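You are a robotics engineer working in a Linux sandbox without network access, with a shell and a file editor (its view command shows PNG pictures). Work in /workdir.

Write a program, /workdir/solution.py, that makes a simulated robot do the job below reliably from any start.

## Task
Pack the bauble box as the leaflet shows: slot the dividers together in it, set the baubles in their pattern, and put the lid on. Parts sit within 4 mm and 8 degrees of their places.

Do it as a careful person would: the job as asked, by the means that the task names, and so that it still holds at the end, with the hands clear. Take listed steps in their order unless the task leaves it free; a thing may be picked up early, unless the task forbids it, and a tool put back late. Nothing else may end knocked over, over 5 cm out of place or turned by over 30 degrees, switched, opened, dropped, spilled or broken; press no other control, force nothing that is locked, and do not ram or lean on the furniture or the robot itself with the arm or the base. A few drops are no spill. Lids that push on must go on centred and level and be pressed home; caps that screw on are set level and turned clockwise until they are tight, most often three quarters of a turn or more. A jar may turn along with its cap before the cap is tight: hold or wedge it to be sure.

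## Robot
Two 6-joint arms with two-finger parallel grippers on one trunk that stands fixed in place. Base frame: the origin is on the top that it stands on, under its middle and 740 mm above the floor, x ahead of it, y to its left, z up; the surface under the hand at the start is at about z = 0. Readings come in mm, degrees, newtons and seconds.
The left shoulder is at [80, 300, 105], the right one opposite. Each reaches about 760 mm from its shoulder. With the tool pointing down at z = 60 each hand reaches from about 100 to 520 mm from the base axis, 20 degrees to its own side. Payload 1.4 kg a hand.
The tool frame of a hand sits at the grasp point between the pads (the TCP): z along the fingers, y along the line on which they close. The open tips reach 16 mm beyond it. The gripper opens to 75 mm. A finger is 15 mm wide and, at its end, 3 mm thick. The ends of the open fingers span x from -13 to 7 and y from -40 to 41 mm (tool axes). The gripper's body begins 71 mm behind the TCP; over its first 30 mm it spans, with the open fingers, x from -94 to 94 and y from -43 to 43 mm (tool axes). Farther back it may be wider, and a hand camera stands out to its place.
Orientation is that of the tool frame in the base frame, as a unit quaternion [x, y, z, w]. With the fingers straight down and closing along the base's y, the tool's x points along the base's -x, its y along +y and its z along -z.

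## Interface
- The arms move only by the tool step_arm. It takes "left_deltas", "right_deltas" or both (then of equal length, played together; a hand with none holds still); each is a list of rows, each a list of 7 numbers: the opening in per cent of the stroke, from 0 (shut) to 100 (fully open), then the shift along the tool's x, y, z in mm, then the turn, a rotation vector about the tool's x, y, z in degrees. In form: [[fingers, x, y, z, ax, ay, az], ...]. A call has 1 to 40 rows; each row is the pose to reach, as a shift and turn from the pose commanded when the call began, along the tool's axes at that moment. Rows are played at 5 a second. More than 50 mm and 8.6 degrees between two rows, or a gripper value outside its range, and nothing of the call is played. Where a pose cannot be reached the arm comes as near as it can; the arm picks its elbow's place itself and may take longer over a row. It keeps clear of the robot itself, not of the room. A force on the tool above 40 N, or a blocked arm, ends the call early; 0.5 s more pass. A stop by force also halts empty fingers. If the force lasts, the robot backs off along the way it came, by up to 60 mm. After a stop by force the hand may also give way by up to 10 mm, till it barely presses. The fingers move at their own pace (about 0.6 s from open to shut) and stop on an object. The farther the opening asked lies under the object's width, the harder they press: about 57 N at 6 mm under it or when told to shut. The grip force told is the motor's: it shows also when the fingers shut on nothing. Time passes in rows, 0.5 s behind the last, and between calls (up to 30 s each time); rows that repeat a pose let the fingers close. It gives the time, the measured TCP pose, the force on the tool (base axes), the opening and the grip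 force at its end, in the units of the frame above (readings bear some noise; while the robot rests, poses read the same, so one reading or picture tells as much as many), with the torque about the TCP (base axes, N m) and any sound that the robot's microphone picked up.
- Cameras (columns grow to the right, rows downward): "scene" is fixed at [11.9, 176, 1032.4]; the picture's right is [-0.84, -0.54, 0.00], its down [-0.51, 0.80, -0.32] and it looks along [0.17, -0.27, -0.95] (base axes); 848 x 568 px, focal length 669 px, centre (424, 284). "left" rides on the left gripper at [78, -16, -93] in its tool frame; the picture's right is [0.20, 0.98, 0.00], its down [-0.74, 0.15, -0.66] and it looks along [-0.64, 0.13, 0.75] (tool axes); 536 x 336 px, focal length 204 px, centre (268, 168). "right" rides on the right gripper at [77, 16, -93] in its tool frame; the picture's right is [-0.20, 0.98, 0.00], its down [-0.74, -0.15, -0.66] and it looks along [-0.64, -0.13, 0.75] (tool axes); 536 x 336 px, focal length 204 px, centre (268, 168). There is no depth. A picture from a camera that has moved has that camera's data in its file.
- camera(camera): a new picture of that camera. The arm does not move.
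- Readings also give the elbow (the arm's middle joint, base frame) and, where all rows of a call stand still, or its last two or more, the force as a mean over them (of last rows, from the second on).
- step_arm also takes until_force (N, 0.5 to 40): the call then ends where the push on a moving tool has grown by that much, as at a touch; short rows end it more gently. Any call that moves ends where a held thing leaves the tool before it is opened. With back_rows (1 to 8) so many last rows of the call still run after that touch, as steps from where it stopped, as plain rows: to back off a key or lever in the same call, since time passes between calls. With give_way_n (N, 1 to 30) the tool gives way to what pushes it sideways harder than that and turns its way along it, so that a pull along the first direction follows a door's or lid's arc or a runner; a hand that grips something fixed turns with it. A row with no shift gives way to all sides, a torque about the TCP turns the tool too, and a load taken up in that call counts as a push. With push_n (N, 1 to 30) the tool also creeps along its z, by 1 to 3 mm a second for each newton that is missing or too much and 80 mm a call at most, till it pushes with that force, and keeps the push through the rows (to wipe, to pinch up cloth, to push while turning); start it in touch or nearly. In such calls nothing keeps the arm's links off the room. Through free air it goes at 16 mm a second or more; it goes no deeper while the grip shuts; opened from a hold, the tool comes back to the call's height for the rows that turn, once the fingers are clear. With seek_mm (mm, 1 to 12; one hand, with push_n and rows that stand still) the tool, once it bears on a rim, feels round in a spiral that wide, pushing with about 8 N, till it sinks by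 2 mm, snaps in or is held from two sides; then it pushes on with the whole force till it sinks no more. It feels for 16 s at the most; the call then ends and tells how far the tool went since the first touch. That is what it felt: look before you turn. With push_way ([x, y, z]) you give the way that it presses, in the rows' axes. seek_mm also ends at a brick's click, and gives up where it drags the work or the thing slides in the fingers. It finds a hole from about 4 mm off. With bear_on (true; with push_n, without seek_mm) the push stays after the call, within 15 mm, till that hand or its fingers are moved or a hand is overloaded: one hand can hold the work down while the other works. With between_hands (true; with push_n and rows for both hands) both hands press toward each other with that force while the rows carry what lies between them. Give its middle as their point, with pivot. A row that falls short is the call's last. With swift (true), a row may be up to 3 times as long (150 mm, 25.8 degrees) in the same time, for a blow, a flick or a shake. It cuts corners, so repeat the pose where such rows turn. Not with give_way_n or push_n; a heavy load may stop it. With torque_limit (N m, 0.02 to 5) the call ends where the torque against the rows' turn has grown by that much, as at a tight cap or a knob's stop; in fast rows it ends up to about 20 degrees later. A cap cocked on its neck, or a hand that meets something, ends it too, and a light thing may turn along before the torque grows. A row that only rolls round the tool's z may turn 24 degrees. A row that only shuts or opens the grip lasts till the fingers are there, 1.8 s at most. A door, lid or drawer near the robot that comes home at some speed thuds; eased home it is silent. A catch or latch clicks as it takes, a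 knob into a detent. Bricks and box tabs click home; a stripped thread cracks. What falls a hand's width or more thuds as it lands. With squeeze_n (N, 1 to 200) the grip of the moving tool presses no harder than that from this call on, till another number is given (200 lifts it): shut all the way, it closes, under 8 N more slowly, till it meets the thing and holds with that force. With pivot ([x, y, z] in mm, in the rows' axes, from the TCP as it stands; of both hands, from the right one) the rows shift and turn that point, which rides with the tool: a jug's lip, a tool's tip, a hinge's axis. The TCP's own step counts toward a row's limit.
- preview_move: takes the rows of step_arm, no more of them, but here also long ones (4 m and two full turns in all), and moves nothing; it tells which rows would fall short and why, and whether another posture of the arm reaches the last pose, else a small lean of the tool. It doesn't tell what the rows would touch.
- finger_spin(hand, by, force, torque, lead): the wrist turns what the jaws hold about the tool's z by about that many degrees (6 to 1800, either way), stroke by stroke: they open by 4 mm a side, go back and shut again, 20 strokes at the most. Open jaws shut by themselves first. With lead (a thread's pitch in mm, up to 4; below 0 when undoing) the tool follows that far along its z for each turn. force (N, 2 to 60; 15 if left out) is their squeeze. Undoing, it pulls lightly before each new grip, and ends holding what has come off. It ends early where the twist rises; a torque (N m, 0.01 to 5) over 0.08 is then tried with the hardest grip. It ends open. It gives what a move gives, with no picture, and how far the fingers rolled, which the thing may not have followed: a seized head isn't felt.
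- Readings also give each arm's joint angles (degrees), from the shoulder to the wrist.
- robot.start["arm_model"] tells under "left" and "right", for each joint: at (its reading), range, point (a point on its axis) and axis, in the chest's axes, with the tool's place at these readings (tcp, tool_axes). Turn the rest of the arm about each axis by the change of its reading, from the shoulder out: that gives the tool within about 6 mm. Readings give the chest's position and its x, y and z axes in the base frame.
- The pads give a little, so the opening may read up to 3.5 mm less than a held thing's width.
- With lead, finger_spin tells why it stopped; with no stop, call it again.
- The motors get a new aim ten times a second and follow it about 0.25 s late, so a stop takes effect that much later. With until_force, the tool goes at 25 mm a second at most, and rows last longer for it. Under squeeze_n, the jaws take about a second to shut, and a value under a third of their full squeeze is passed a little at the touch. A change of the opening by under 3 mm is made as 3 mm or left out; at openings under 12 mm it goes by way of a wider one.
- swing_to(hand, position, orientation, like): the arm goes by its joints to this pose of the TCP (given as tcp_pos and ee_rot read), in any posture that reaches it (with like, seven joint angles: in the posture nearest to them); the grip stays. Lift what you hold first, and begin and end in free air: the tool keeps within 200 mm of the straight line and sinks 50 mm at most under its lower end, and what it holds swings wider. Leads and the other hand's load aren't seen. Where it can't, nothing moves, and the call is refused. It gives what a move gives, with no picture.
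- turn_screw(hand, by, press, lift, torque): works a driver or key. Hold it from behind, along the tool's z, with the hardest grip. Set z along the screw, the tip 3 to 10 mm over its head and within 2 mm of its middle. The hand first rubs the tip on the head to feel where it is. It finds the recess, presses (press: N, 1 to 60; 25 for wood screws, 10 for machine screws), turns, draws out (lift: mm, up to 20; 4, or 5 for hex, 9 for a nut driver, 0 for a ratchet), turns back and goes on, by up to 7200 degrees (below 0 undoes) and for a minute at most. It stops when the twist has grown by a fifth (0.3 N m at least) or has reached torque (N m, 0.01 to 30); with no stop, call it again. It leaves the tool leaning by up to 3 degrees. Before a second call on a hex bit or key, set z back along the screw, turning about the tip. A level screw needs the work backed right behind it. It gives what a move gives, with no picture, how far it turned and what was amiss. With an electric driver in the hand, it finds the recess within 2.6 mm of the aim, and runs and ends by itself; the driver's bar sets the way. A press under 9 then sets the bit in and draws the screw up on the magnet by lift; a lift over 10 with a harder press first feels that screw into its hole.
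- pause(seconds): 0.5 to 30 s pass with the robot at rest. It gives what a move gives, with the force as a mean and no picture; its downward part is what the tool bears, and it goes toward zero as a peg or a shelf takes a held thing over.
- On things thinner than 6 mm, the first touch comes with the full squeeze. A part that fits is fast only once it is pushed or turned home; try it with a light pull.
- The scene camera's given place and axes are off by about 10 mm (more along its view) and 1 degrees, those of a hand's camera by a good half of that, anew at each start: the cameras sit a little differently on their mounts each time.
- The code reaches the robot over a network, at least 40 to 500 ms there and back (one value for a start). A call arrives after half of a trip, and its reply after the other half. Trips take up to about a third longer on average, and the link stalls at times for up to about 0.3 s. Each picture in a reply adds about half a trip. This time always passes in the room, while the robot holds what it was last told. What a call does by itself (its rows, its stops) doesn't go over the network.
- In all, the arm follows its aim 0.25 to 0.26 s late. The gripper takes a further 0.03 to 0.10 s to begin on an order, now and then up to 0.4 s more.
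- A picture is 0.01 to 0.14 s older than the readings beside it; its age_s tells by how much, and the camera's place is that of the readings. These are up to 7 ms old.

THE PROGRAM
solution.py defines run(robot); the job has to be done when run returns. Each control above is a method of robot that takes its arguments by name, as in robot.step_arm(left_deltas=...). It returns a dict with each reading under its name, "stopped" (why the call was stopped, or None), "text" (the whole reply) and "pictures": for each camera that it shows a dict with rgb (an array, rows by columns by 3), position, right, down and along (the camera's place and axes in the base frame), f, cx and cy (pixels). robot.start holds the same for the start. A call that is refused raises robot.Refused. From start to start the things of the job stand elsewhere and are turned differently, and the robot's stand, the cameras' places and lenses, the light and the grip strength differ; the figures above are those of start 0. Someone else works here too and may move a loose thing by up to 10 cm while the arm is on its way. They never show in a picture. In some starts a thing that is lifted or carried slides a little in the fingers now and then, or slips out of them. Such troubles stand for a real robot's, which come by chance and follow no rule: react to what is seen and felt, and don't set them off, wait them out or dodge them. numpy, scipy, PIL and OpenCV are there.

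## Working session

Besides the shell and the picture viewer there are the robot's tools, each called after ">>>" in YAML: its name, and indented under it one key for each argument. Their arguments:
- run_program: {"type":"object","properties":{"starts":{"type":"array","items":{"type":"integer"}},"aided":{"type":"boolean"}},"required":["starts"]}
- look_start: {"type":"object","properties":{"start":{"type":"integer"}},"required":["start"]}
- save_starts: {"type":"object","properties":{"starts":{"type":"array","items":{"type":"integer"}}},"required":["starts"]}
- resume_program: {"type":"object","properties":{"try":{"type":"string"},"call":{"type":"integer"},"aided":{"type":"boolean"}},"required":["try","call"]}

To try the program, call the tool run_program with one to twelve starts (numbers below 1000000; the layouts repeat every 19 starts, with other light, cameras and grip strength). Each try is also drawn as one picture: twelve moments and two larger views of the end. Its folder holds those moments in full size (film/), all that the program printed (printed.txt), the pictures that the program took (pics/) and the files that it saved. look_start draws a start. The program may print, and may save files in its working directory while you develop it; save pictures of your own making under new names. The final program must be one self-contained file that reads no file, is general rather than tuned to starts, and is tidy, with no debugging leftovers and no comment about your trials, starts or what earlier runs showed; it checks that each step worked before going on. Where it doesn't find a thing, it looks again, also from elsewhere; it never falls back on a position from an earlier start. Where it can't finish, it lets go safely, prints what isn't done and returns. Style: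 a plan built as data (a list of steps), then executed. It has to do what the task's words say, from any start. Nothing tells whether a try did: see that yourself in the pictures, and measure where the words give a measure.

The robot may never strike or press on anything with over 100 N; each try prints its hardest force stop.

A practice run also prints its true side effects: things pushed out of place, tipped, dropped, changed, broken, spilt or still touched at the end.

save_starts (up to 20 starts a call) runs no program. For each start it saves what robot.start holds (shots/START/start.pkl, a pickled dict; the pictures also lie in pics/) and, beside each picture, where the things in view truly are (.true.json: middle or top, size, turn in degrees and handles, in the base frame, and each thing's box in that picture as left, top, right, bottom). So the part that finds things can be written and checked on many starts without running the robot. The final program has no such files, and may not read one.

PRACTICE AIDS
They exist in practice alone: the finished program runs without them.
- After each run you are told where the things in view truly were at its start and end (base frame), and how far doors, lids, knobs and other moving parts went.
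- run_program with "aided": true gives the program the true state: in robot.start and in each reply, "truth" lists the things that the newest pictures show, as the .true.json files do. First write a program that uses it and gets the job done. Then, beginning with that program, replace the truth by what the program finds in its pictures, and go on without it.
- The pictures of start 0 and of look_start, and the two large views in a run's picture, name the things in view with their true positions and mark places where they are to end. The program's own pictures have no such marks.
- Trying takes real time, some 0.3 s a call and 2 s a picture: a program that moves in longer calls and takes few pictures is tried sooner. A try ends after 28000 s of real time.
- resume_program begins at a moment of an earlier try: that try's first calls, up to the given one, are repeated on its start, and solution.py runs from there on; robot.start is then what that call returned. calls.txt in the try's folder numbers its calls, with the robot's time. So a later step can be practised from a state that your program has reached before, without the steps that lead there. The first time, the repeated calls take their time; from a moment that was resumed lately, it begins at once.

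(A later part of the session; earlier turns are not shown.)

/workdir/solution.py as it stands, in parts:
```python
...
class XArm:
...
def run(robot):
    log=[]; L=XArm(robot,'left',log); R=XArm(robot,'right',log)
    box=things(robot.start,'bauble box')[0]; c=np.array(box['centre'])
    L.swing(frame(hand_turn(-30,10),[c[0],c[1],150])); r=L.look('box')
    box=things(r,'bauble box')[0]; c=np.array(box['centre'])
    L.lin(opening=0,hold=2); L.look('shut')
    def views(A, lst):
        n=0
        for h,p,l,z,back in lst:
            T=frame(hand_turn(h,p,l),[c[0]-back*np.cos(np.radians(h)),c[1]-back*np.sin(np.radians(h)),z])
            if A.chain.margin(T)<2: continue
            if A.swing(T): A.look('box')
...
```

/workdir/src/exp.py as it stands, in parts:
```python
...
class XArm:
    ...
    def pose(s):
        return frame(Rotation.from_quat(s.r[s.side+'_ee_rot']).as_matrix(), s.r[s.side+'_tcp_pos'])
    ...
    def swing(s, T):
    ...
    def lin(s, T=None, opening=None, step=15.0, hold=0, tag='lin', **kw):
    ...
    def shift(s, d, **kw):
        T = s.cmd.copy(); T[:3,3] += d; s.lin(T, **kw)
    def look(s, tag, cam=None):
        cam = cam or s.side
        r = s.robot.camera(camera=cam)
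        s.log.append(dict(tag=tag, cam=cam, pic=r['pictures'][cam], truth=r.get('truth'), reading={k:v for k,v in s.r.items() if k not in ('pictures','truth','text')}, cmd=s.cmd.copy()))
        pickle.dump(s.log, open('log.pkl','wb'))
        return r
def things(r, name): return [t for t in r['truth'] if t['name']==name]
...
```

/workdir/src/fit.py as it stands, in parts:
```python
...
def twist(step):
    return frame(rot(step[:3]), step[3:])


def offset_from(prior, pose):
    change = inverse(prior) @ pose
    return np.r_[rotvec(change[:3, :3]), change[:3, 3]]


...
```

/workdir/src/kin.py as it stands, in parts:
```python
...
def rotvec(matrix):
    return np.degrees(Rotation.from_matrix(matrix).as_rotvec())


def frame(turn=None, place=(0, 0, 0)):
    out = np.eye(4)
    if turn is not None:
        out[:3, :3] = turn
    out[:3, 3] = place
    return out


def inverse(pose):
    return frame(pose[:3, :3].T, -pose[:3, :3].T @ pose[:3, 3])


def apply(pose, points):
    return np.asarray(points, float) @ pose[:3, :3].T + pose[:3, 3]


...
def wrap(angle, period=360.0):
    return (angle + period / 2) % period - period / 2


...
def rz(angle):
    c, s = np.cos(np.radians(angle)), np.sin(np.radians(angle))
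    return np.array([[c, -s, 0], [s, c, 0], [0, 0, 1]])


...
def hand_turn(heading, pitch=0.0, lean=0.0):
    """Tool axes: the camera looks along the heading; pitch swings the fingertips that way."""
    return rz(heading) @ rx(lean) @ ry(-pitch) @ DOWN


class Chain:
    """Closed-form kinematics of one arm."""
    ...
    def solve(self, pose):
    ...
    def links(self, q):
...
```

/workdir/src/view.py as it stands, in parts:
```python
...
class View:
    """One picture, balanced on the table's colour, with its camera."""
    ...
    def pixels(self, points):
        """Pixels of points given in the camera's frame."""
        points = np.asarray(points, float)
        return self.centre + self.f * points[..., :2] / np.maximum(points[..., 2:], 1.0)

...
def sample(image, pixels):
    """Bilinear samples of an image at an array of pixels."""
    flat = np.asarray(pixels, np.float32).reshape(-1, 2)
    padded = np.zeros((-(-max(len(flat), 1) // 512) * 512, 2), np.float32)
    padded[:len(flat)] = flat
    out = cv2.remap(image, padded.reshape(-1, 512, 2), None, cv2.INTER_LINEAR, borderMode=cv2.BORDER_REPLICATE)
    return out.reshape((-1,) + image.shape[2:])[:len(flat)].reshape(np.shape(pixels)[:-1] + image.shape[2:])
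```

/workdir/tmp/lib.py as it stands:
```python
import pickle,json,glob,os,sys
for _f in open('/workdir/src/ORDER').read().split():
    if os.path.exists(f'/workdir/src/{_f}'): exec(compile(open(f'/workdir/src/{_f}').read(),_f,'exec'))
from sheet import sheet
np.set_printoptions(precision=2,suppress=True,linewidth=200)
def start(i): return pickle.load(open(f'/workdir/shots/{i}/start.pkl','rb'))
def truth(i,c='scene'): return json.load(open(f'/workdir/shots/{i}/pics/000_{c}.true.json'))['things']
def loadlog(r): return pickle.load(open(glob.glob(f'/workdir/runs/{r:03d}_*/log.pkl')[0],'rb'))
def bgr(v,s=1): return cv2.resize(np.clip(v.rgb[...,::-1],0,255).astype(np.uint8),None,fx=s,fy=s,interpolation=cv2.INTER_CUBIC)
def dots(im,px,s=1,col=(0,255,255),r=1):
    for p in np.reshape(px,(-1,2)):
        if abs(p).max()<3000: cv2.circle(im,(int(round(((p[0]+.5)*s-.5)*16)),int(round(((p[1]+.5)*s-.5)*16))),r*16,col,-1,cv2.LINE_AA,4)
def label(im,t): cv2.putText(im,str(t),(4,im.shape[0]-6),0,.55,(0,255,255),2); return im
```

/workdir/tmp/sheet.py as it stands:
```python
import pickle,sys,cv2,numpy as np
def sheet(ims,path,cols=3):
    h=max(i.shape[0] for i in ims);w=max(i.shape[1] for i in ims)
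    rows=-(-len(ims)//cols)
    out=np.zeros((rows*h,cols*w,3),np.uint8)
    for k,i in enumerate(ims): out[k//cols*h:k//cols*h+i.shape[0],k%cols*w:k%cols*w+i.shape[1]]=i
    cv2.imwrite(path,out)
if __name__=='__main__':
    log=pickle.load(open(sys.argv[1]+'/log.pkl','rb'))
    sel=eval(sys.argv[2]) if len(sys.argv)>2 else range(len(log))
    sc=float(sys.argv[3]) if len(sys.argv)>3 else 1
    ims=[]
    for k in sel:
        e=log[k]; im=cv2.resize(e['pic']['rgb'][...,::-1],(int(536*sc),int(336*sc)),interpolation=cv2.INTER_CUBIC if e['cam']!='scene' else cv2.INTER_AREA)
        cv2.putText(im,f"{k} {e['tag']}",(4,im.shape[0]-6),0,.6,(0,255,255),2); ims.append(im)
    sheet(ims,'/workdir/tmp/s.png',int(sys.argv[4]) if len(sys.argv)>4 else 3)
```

View /workdir/tmp/s.png

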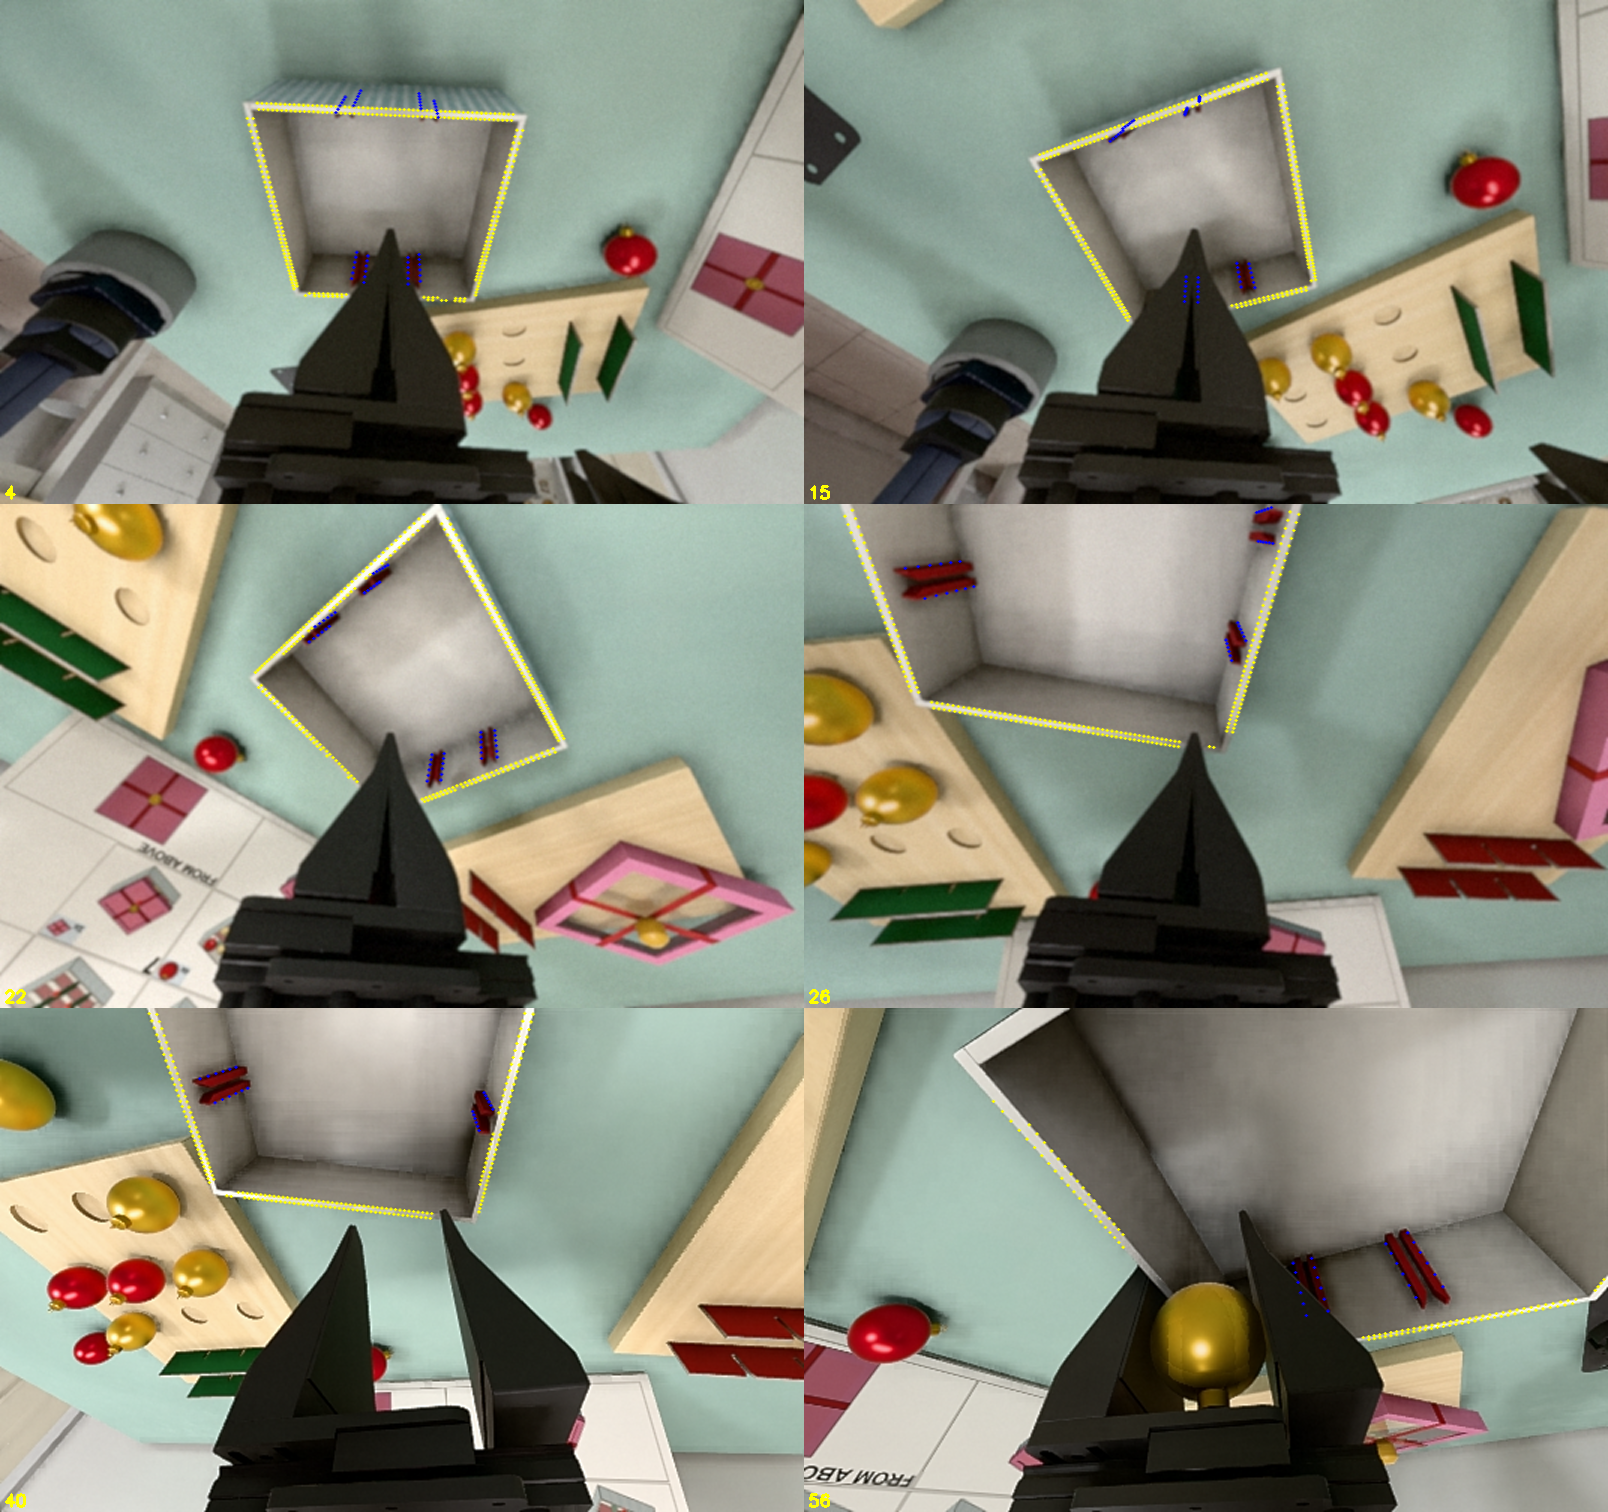

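```bash
cd /workdir
cat > tmp/t3.py <<'E'
from lib import *
from scipy.optimize import least_squares
fits=pickle.load(open('tmp/boxfits.pkl','rb')); log=loadlog(5)
for side in ('left','right'):
    ch=Chain(side); D=[]
    for run,k,P,W in fits:
        if run!=5 or log[k]['cam']!=side or k in(24,32,56,55,58): continue
        e=log[k]; r=e['reading']; T=frame(Rotation.from_quat(r[side+'_ee_rot']).as_matrix(),r[side+'_tcp_pos'])
        v=View(e['pic']); D.append((np.delete(r[side+'_joint angles'],2),T,v.pose,P,W,k,ch.solve(e['cmd'])))
    M=np.array([inverse(d[1])@d[2] for d in D]); print(side,'mount',M[:,:3,3].mean(0),M[:,:3,3].std(0),rotvec(M[0][:3,:3]), np.std([rotvec(m[:3,:3]) for m in M],axis=0))
    print(' fk check',np.std([ch.links(d[0])[1][:3,3]-d[1][:3,3] for d in D],axis=0),np.mean([ch.links(d[0])[1][:3,3]-d[1][:3,3] for d in D],axis=0))
    M0=frame(Rotation.from_matrix(M[:,:3,:3]).mean().as_matrix(),M[:,:3,3].mean(0))
    for mode in (0,1):
        def res(p,show=False):
            out=[]
            for q,T,C,P,W,k,qc in D:
                dq=p[:6]+(p[15:21]*np.tanh((qc-q)/0.2) if mode else 0)
                Tt=ch.links(q+dq)[1]@inverse(ch.links(q)[1])@C@twist(p[6:12])
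                e=offset_from(W@frame(rz(p[12]),[p[13],p[14],0])@frame(None,[0,0,54]),Tt@P@frame(None,[0,0,54])); out.append(e*[4,4,4,2,2,2])
            if show: return np.array(out)/[4,4,4,2,2,2]
            return np.r_[np.ravel(out),p[:6]/3,p[6:9]/.6,p[9:12]/8,p[12:15]/.4,p[15:]/.5]
        s=least_squares(res,np.zeros(21)); E=res(s.x,True)
        print(' dq',s.x[:6],'cam',s.x[6:12],'box',s.x[12:15],s.x[15:],'\n  resid',E.std(0))
    print(np.c_[[d[5] for d in D],E].round(1)[:14])
E
python3 tmp/t3.py
cat > tmp/t4.py <<'E'
from lib import *
fits=pickle.load(open('tmp/boxfits.pkl','rb')); logs={5:loadlog(5),4:loadlog(4)}
ims=[]
for run,k in ((5,56),(5,26),(4,4),(4,6),(5,58)):
    P=[f[2] for f in fits if f[0]==run and f[1]==k][0]; v=View(logs[run][k]['pic']); eye=inverse(P)[:3,3]
    wall=-1 if eye[0]>0 else 1
    ys=np.arange(-40,40,.1); zs=np.arange(56,-2,-.1)
    Y,Z=np.meshgrid(ys,zs)
    im=np.clip(sample(v.rgb,v.pixels(apply(P,np.stack([Y*0+wall*65,Y,Z],-1))))[...,::-1]*1.3,0,255).astype(np.uint8).copy()
    for y in range(-40,40,5): cv2.line(im,((y+40)*10,0),((y+40)*10,579),(255,255,0) if y%10==0 else (120,120,0),1)
    for z in range(0,56,5): cv2.line(im,(0,(56-z)*10),(800,(56-z)*10),(255,255,0) if z%10==0 else (120,120,0),1)
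    ims.append(label(im,f'{k} eye {eye.round(0)} wall {wall}'))
sheet(ims[:4],'tmp/s.png',2)
E
python3 tmp/t4.py
```

```text
left mount [ 77.34 -15.91 -94.06] [0.41 0.24 0.15] [-34.15 -27.7   74.78] [0.09 0.12 0.08]
 fk check [0.23 0.19 0.21] [ 0.02  0.02 -0.05]
 dq [-0.4   0.55  0.11  0.35 -0.02 -1.77] cam [  0.35  -0.09  -0.05   6.19  -3.73 -12.79] box [-0.    0.3   0.29] [0. 0. 0. 0. 0. 0.] 
  resid [0.16 0.14 0.26 0.64 0.8  0.34]
 dq [-0.4   0.62  0.16  0.22 -0.02 -1.95] cam [  0.38  -0.1   -0.05   6.12  -3.21 -13.29] box [-0.19  0.08  0.06] [-0.16  0.02  0.07 -0.04 -0.03  0.02] 
  resid [0.14 0.13 0.19 0.39 0.58 0.3 ]
[[ 0.  -0.1  0.1  0.1  0.3 -1.1 -0.3]
 [ 1.  -0.1  0.3 -0.2 -0.5 -0.7 -0.4]
 [ 2.   0.  -0.  -0.2  0.2  0.1  0.4]
 [ 3.  -0.   0.  -0.1 -0.2 -0.6  0.5]
 [ 4.   0.   0.1  0.   0.4 -0.3  0. ]
 [ 5.   0.1 -0.  -0.  -0.1 -0.6 -0. ]
 [ 6.   0.   0.1 -0.1  0.1 -0.2  0. ]
 [ 7.   0.1  0.2 -0.  -0.5 -0.3 -0.5]
 [ 8.  -0.  -0.2 -0.   0.4  0.3 -0.3]
 [ 9.   0.3  0.1 -0.   0.1 -0.   0. ]
 [10.   0.3  0.1 -0.   0.1  0.1 -0.1]
 [11.  -0.1 -0.2 -0.1 -0.1 -0.3  0. ]
 [12.   0.1  0.1 -0.2  0.1  0.2 -0.1]
 [13.  -0.  -0.  -0.2  0.4  0.3 -0.1]]
right mount [ 77.54  15.99 -92.77] [0.43 0.42 0.5 ] [-29.23 -36.15  96.72] [0.18 0.13 0.12]
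 fk check [0.19 0.26 0.22] [-0.04  0.03 -0.  ]
 dq [-1.82  1.08 -0.45  3.01  0.95  0.53] cam [ 0.39 -0.17 -0.09  1.65  4.29 -0.29] box [-1.03 -1.07  0.25] [0. 0. 0. 0. 0. 0.] 
  resid [0.2  0.21 0.2  0.88 0.83 0.81]
 dq [-1.78  1.17 -0.41  2.87  0.95  0.5 ] cam [ 0.38 -0.18 -0.16  1.55  4.86 -0.89] box [-0.96 -0.8   0.22] [-0.19 -0.04  0.01 -0.14 -0.03 -0.13] 
  resid [0.17 0.21 0.12 0.54 0.46 0.79]
[[29.  -0.1 -0.3  0.   0.2 -1.  -0.4]
 [30.   0.  -0.3  0.2  0.3  0.5 -0.4]
 [31.   0.3  0.2 -0.   0.1  0.7 -0.2]
 [33.   0.1 -0.1 -0.1 -0.1  0.2  0.2]
 [34.   0.   0.2  0.  -1.1  0.6  0.2]
 [35.  -0.1 -0.1  0.  -0.4  0.1  0.6]
 [36.  -0.2 -0.1 -0.  -0.2 -0.   0.3]
 [37.  -0.2 -0.2  0.   0.2  0.3  0.5]
 [38.  -0.  -0.1  0.1 -0.  -0.   0.3]
 [39.   0.1 -0.1  0.1 -0.2 -0.2 -0.1]
 [40.   0.3  0.4 -0.1 -1.2  0.2 -0.1]
 [41.   0.3  0.5 -0.3  0.4 -0.1 -0.3]
 [42.   0.2 -0.2 -0.  -0.8 -0.1 -0.3]
 [43.   0.1 -0.  -0.1 -0.3 -0.3  0.2]]
```

View /workdir/tmp/s.png

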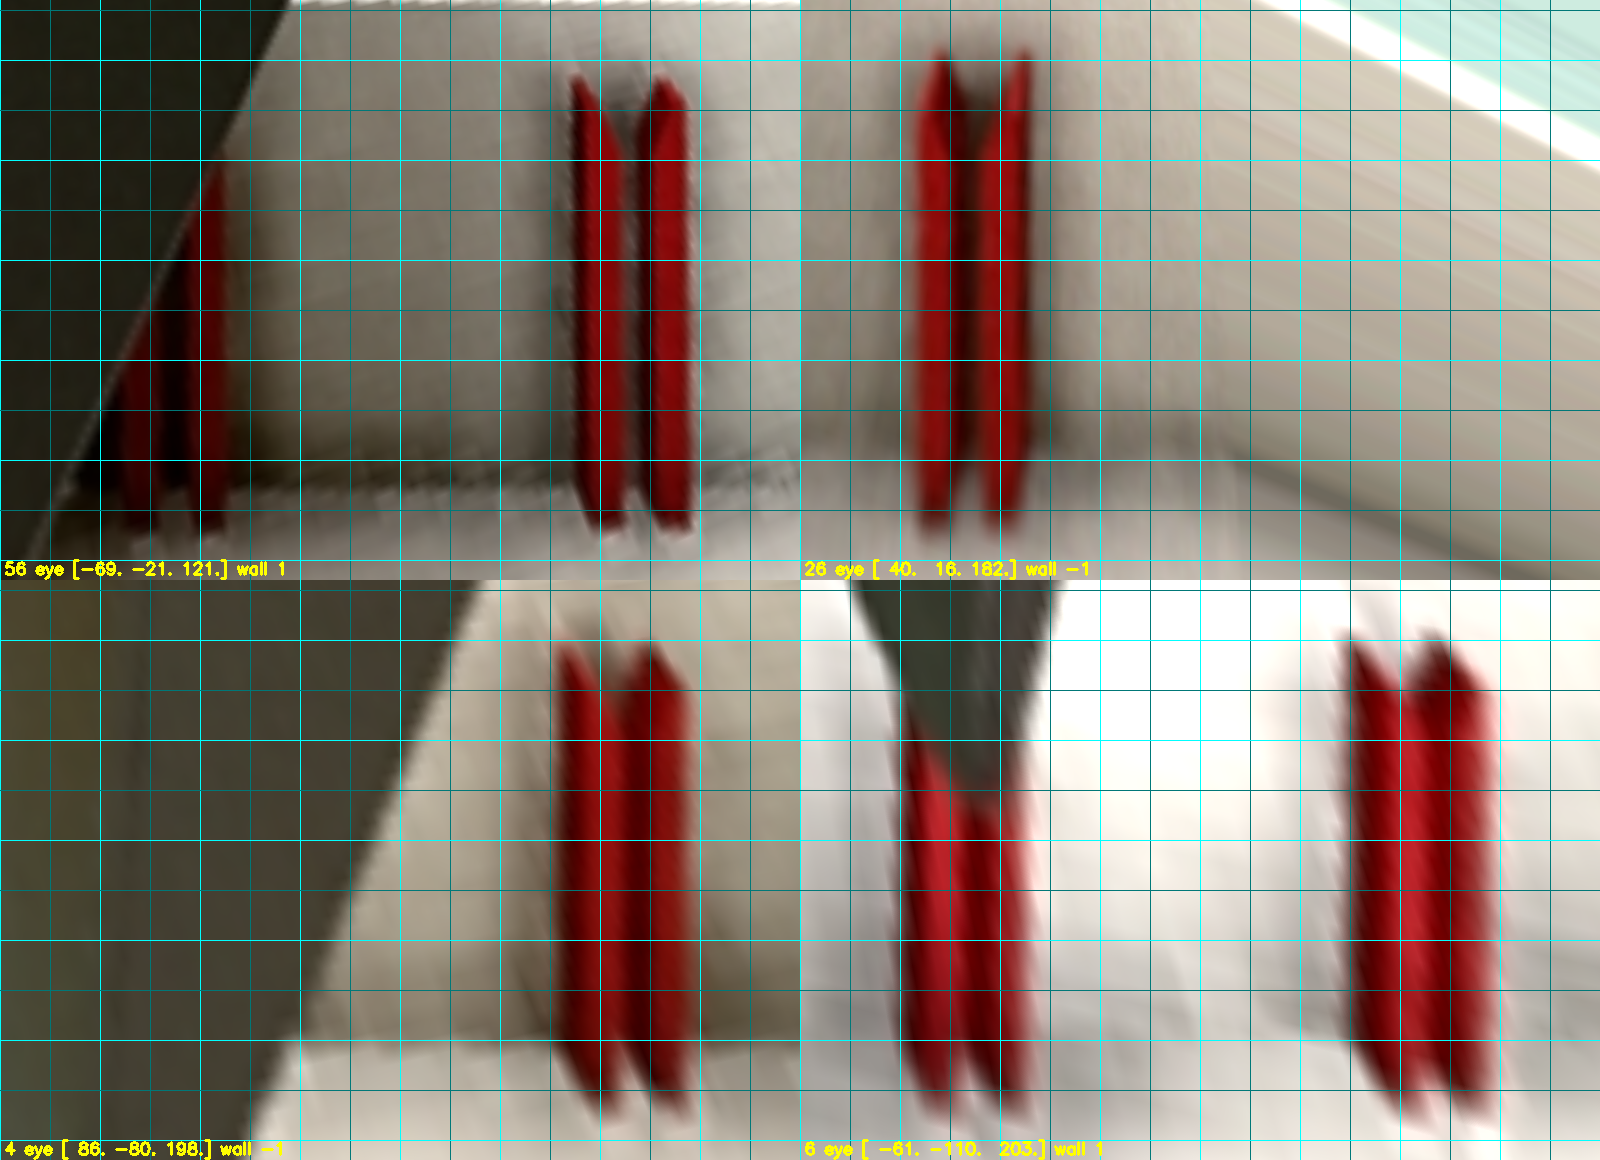

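```bash
cd /workdir
cat src/kin.py src/exp.py > solution.py; cat >> solution.py <<'E'
def run(robot):
    log=[]; L=XArm(robot,'left',log); R=XArm(robot,'right',log)
    def rep(r): print('   TRUTH',[(t['name'],t['centre'],t['tilt']) for t in r['truth'] if t['name'].endswith('bauble') and t['tilt']])
    robot.pause(seconds=5); rep(R.look('s','scene'))
    R.swing(frame(hand_turn(-50,10),[250,-480,120]))
    for o in (0,18,37.5,56,75): R.lin(opening=o,hold=2); R.look('fing')
    g=min(things(robot.start,'green divider'),key=lambda t:t['centre'][0])['centre']
    R.swing(frame(hand_turn(0,30),[g[0]-10,g[1],100])); rep(R.look('green'))
    R.swing(frame(hand_turn(-60,0),[g[0],g[1],90])); R.look('green')
    R.swing(frame(hand_turn(90,0),[g[0],g[1],90])); R.look('green')
    R.swing(frame(hand_turn(20,20),[230,-150,190])); R.look('survey')
    R.swing(frame(hand_turn(20,0),[210,-230,170])); R.look('survey')
    R.swing(frame(hand_turn(-50,10),[250,-480,120]))
    d=min(things(robot.start,'red divider'),key=lambda t:t['centre'][0])['centre']
    l=things(robot.start,'window lid')[0]; c=l['centre']
    L.swing(frame(hand_turn(0,30),[d[0]-10,d[1],110])); L.look('red')
    for h,p,z,b in ((l['yaw']+90,0,140,10),(l['yaw']+135,0,110,0),(l['yaw']+180,10,110,30),(l['yaw']+90,0,80,0)):
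        L.swing(frame(hand_turn(h,p),[c[0]-b*np.cos(np.radians(h)),c[1]-b*np.sin(np.radians(h)),z])); L.look('lid')
    L.lin(opening=50); L.shift((0,0,-32),step=8); L.look('lid')
    L.lin(opening=0,hold=3,squeeze_n=25); L.look('lid'); L.shift((0,0,70),step=10); r=L.look('lid'); print(things(r,'window lid'))
    b=things(r,'bauble box') or things(robot.start,'bauble box'); b=b[0]
    L.swing(frame(hand_turn(wrap(b['yaw']+30,90)-30,0),[*b['centre'][:2],125])); r=L.look('lid'); print(things(r,'window lid'),things(r,'bauble box'))
    R.swing(frame(hand_turn(70,45),[230,-20,110])); rep(R.look('lidside'))
    L.swing(frame(hand_turn(-10,0),[300,100,125])); R.look('lidside')
E
```

```text
(no output)
```

>>> run_program:
  starts: [10]
  aided: true

```text
start 10: the program ran to its end; ended at 54 s after 47 calls; force stops 0; side effects: baubles lid is still touched; picture: runs/006_start10/film.png
truly, at the start (base frame, mm): bauble box middle [291.0, 159.0, 27.0], turned 156.0 degrees; red divider middle [363.0, 397.0, 26.0], turned -84.0 degrees; red divider middle [411.0, 402.0, 26.0], turned -84.0 degrees; green divider middle [362.0, -120.0, 26.0], turned -90.0 degrees; green divider middle [410.0, -120.0, 26.0], turned -90.0 degrees; silver bauble middle [116.0, -158.0, 21.0], turned 53.0 degrees; gold bauble middle [180.0, -56.0, 33.0], turned -90.0 degrees; gold bauble middle [113.0, -43.0, 21.0], turned 131.0 degrees; gold bauble middle [242.0, -56.0, 33.0], turned -90.0 degrees; red bauble middle [403.0, -276.0, 17.0], turned -142.0 degrees; red bauble middle [354.0, 29.0, 18.0], turned -90.0 degrees; red bauble middle [242.0, -184.0, 33.0], turned -90.0 degrees; red bauble middle [304.0, -120.0, 33.0], turned -90.0 degrees; window lid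 middle [240.0, 384.0, 37.0], turned -84.0 degrees; parts board middle [291.0, 389.0, 8.0], turned -84.0 degrees; box leaflet middle [559.0, 151.0, 133.0], turned -90.0 degrees
truly, at the end (base frame, mm): bauble box middle [291.0, 159.0, 27.0], turned 156.0 degrees; red divider middle [363.0, 397.0, 26.0], turned -84.0 degrees; red divider middle [411.0, 402.0, 26.0], turned -84.0 degrees; green divider middle [362.0, -120.0, 26.0], turned -90.0 degrees; green divider middle [410.0, -120.0, 26.0], turned -90.0 degrees; silver bauble middle [116.0, -158.0, 21.0], turned 53.0 degrees; gold bauble middle [180.0, -56.0, 33.0], turned -90.0 degrees; gold bauble middle [113.0, -43.0, 21.0], turned 131.0 degrees; gold bauble middle [304.0, -184.0, 33.0], turned -90.0 degrees; gold bauble middle [242.0, -56.0, 33.0], turned -90.0 degrees; red bauble middle [403.0, -276.0, 17.0], turned -142.0 degrees; red bauble middle [354.0, 29.0, 18.0], turned -90.0 degrees; red bauble middle [242.0, -184.0, 33.0], turned -90.0 degrees; red bauble middle [304.0, -120.0, 33.0], turned -90.0 degrees; window lid middle [299.0, 104.0, 110.0], turned -100.0 degrees; parts board middle [290.0, -120.0, 8.0], turned -90.0 degrees
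-2.1, 0.3] o 75.1 0.0 
   TRUTH [('red bauble', [403.0, -276.0, 17.0], 119), ('red bauble', [354.0, 29.0, 18.0], 90)]
swing t 21.5 pos [ 359.9 -120.6   91. ] err [-2.1 -0.6  1. ] rot [-0.1 -0.5  0.7] F [-4.6, -2.1, -2.7] o 75.1 0.1 
swing t 23.8 pos [ 362.1 -123.    91.2] err [ 0.1 -3.   1.2] rot [-0.  -0.5 -1. ] F [0.7, -0.3, -0.5] o 75.1 0.0 
swing t 25.7 pos [ 232.3 -148.4  191.7] err [2.3 1.6 1.7] rot [ 0.5 -0.2  0.1] F [1.4, 0.1, 1.8] o 75.1 0.0 
swing t 27.3 pos [ 213.  -229.4  171.3] err [3.  0.6 1.3] rot [-0.  -1.2 -0.2] F [0.4, 1.9, 2.5] o 75.1 0.0 
swing t 29.5 pos [ 250.3 -480.5  123.2] err [ 0.3 -0.5  3.2] rot [-0.8  0.   0.7] F [-0.4, 1.4, 0.0] o 75.1 0.0 
swing t 30.9 pos [354.2 397.3 109.2] err [ 1.2  0.3 -0.8] rot [0.  0.6 0.4] F [4.6, 1.3, 2.2] o 75.1 0.0 
swing t 32.5 pos [229.4 380.8 136.1] err [-0.7 -2.2 -3.9] rot [-0.6  0.8 -0.6] F [-1.0, -1.1, -2.7] o 75.1 0.1 
swing t 34.2 pos [241.2 382.9 113. ] err [ 1.2 -1.1  3. ] rot [ 0.1 -0.5 -0.9] F [0.4, 0.0, 1.2] o 75.1 0.0 
swing t 35.9 pos [246.4 355.6 111.6] err [3.3 1.4 1.6] rot [-0.4 -0.5 -0.2] F [1.4, 2.3, 0.8] o 75.1 0.1 
swing t 37.9 pos [236.2 382.1  80. ] err [-3.8 -1.9  0. ] rot [-0.   0.8 -0. ] F [-2.7, -1.9, -1.7] o 75.1 0.1 
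lin t 39.5 pos [236.5 382.4  80. ] err [-3.5 -1.6  0. ] rot [ 0.1  0.7 -0. ] F [-1.6, -1.1, -0.8] o 50.0 0.0 
lin t 41.1 pos [241.2 384.5  52. ] err [1.2 0.5 4. ] rot [ 0.5 -0.3 -0. ] F [0.1, 0.1, 2.7] o 50.0 0.1 
lin t 44.5 pos [240.7 385.8  51.9] err [0.7 1.8 3.9] rot [ 0.7 -0.2 -0. ] F [2.9, -0.3, 3.6] o 22.9 21.4 
lin t 47.1 pos [238.6 384.6 113.9] err [-1.4  0.6 -4.1] rot [0.2 0.9 0.1] F [1.9, 0.5, -1.8] o 22.9 20.1 
[{'name': 'window lid', 'centre': [238.0, 381.0, 98.0], 'size': [151.0, 151.0, 42.0], 'yaw': -84.0, 'tilt': 1, 'foot_top_z': [76.0, 121.0]}]
swing t 49.1 pos [291.9 160.1 123.7] err [ 0.9  1.1 -1.3] rot [-0.2 -0.4  0.1] F [-3.0, 2.5, -3.0] o 22.9 20.9 
[{'name': 'window lid', 'centre': [290.0, 163.0, 109.0], 'size': [151.0, 151.0, 42.0], 'yaw': -114.0, 'tilt': 0, 'foot_top_z': [88.0, 130.0]}] [{'name': 'bauble box', 'centre': [291.0, 159.0, 27.0], 'size': [144.0, 144.0, 54.0], 'yaw': 156.0, 'tilt': 0, 'foot_top_z': [0.0, 54.0]}]
swing t 51.7 pos [232.6 -20.3 110. ] err [ 2.6 -0.3  0. ] rot [-0.4  0.1 -0.8] F [2.2, 1.1, 0.2] o 75.1 0.0 
   TRUTH [('red bauble', [403.0, -276.0, 17.0], 119), ('red bauble', [354.0, 29.0, 18.0], 90)]
swing t 53.2 pos [299.6 101.7 124.5] err [-0.4  1.7 -0.5] rot [-0.2 -0.2 -0.1] F [-6.1, 5.5, -3.2] o 22.9 20.8
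```

```bash
cd /workdir; grep TRUTH runs/006*/printed.txt; python3 tmp/sheet.py runs/006_start10 "[1,5]+list(range(6,22))"
```

```text
   TRUTH [('red bauble', [403.0, -276.0, 17.0], 119), ('red bauble', [354.0, 29.0, 18.0], 90)]
   TRUTH [('red bauble', [403.0, -276.0, 17.0], 119), ('red bauble', [354.0, 29.0, 18.0], 90)]
   TRUTH [('red bauble', [403.0, -276.0, 17.0], 119), ('red bauble', [354.0, 29.0, 18.0], 90)]
```

View /workdir/tmp/s.png

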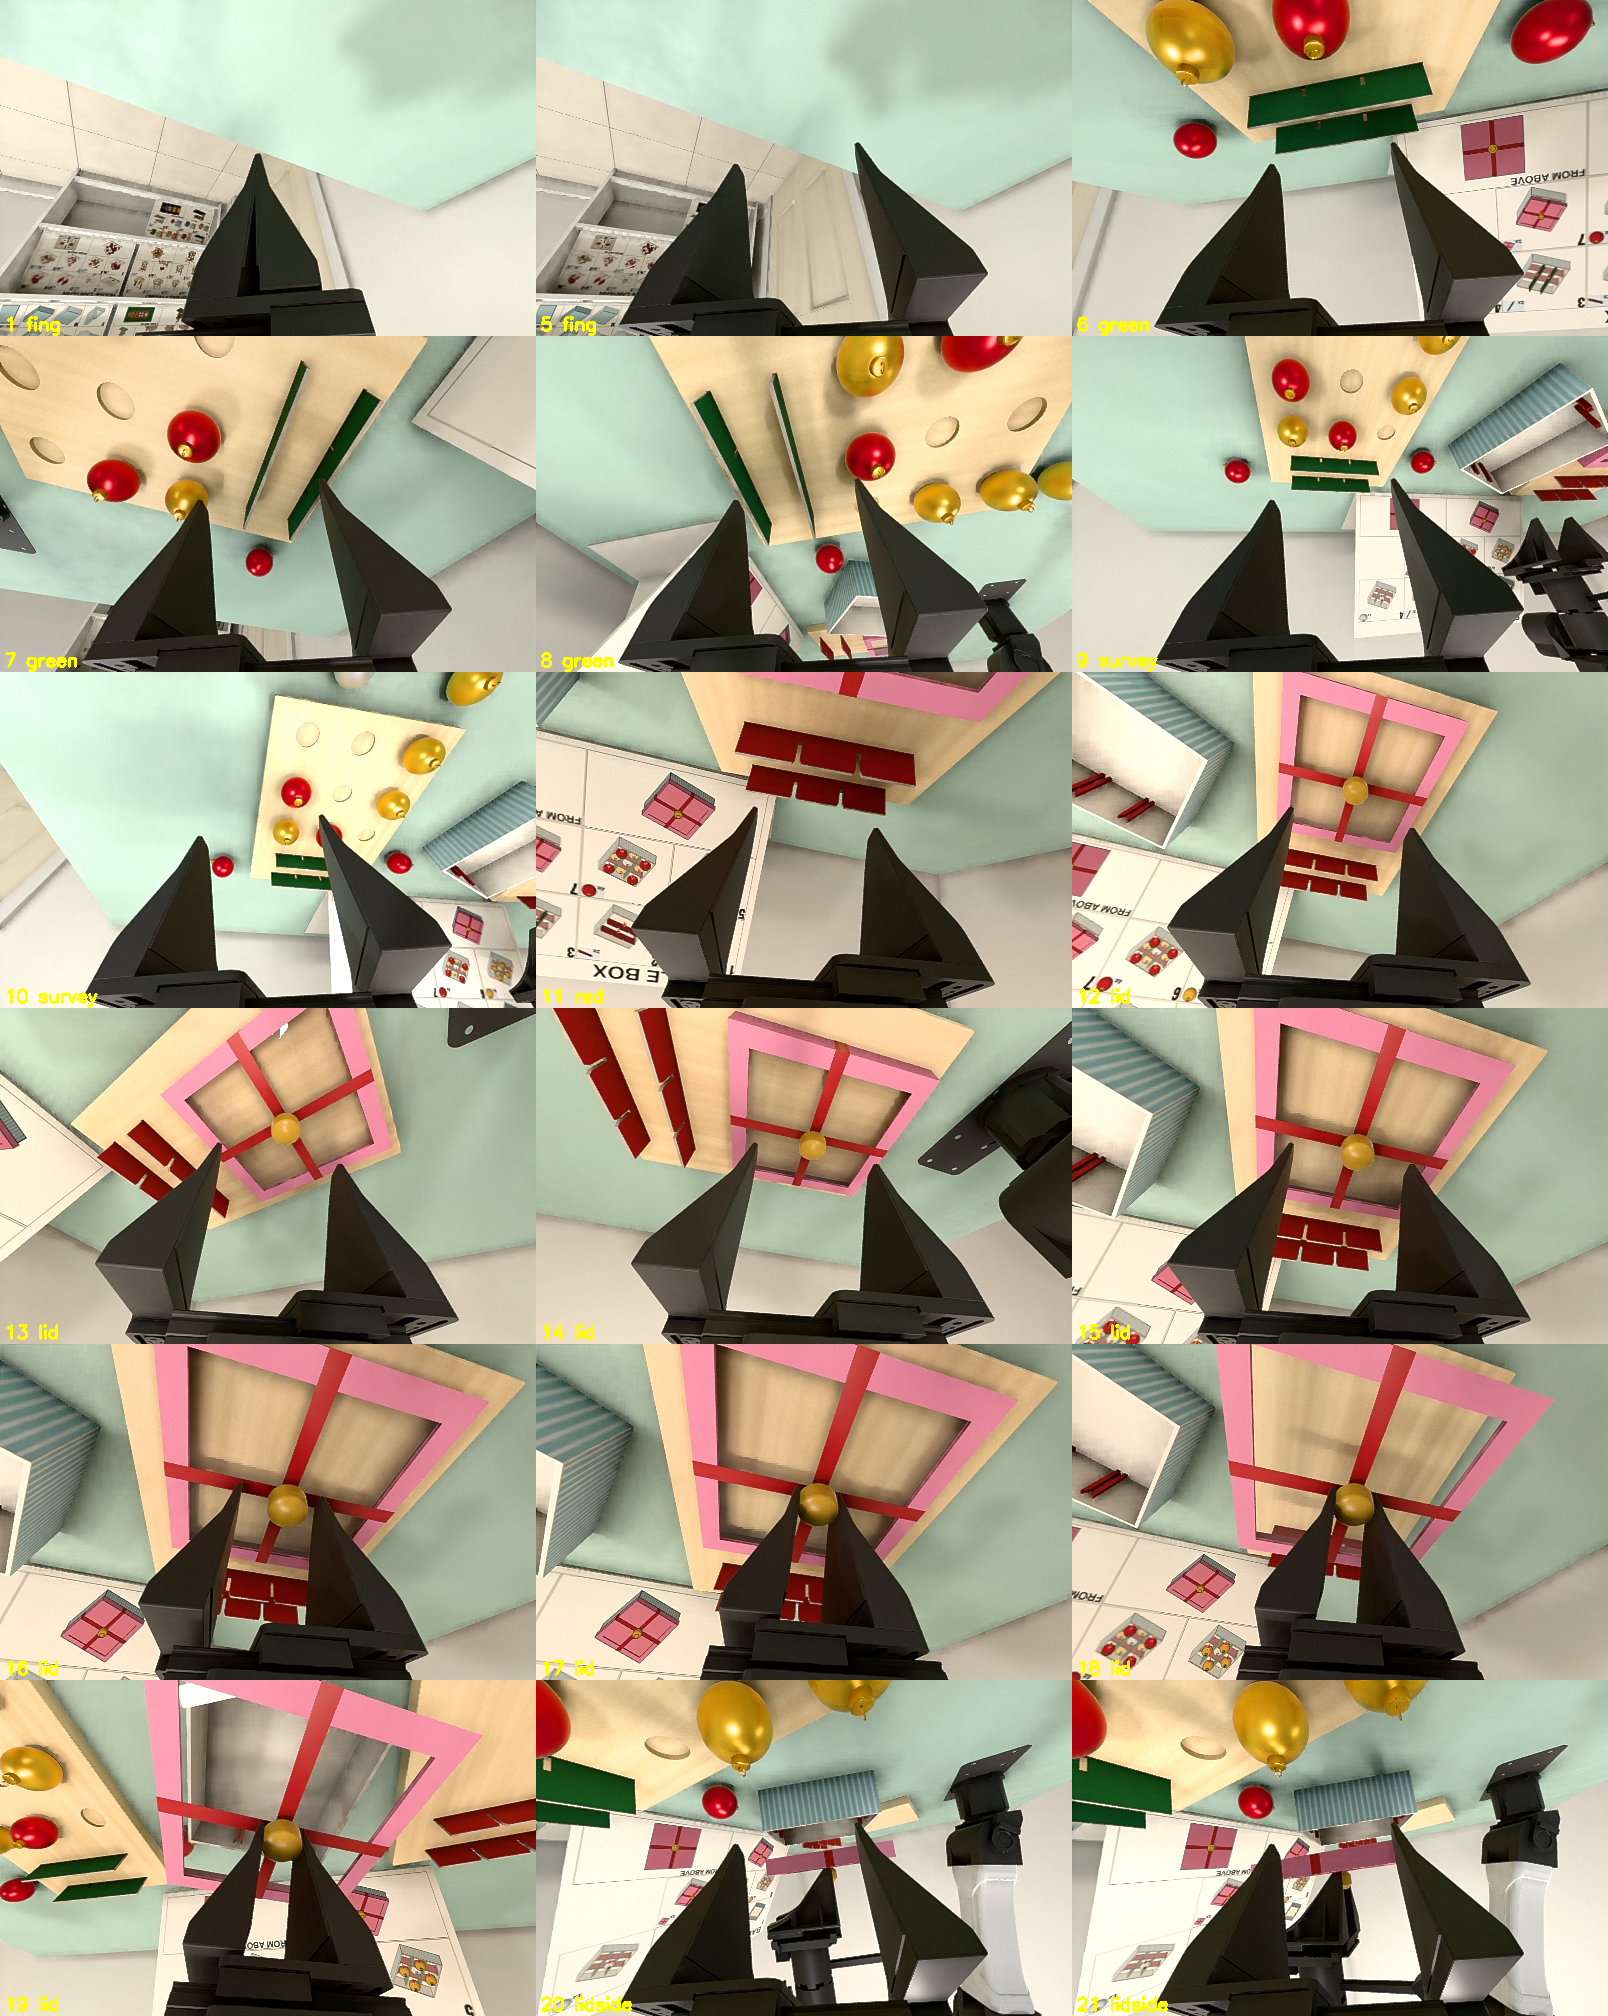

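```bash
cd /workdir
cat src/kin.py src/exp.py > solution.py; cat >> solution.py <<'E'
def run(robot):
    log=[]; R=XArm(robot,'right',log)
    def near(r,p): return min([t for t in r['truth'] if t['name'].endswith('bauble')],key=lambda t:np.linalg.norm(np.array(t['centre'])-p))
    bs=[t for t in robot.start['truth'] if t['name'].endswith('bauble') and t['centre'][2]>30]
    for k,(t,pit,dest,gap) in enumerate(zip(bs,(0,0,20,0),([250,-330],[350,-330],[250,-450],[350,-450]),(0,0,0,8))):
        p=np.array(t['centre'])-[0,0,3]; h=-10
        R.lin(opening=60); R.swing(frame(hand_turn(h),p+[0,0,70]))
        R.shift((0,0,-68))
        R.lin(opening=0,hold=4,squeeze_n=6); R.shift((0,0,60))
        R.swing(frame(hand_turn(h,pit),[dest[0],dest[1],80])); R.shift((0,0,-45))
        for i in range(6):
            b=near(robot.camera(camera='right'),R.cmd[:3,3]); dz=b['centre'][2]-21-gap; print('   over',b['centre'],b['tilt'])
            if dz<=0: break
            R.shift((0,0,-max(1,dz*.8)),step=4)
        if k==1: R.shift((0,0,-2))
        R.lin(opening=40)
        for i in range(8):
            b=near(robot.camera(camera='right'),b['centre']); print('   T',k,b['centre'],b['tilt'])
            if i in (3,5): robot.pause(seconds=0.5)
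        R.lin(opening=50); b=near(robot.camera(camera='right'),b['centre']); print('   T',k,b['centre'],b['tilt'])
        R.shift((0,0,70)); robot.pause(seconds=2); b=near(robot.camera(camera='right'),b['centre']); print('   T',k,b['centre'],b['tilt'])
E
```

```text
(no output)
```

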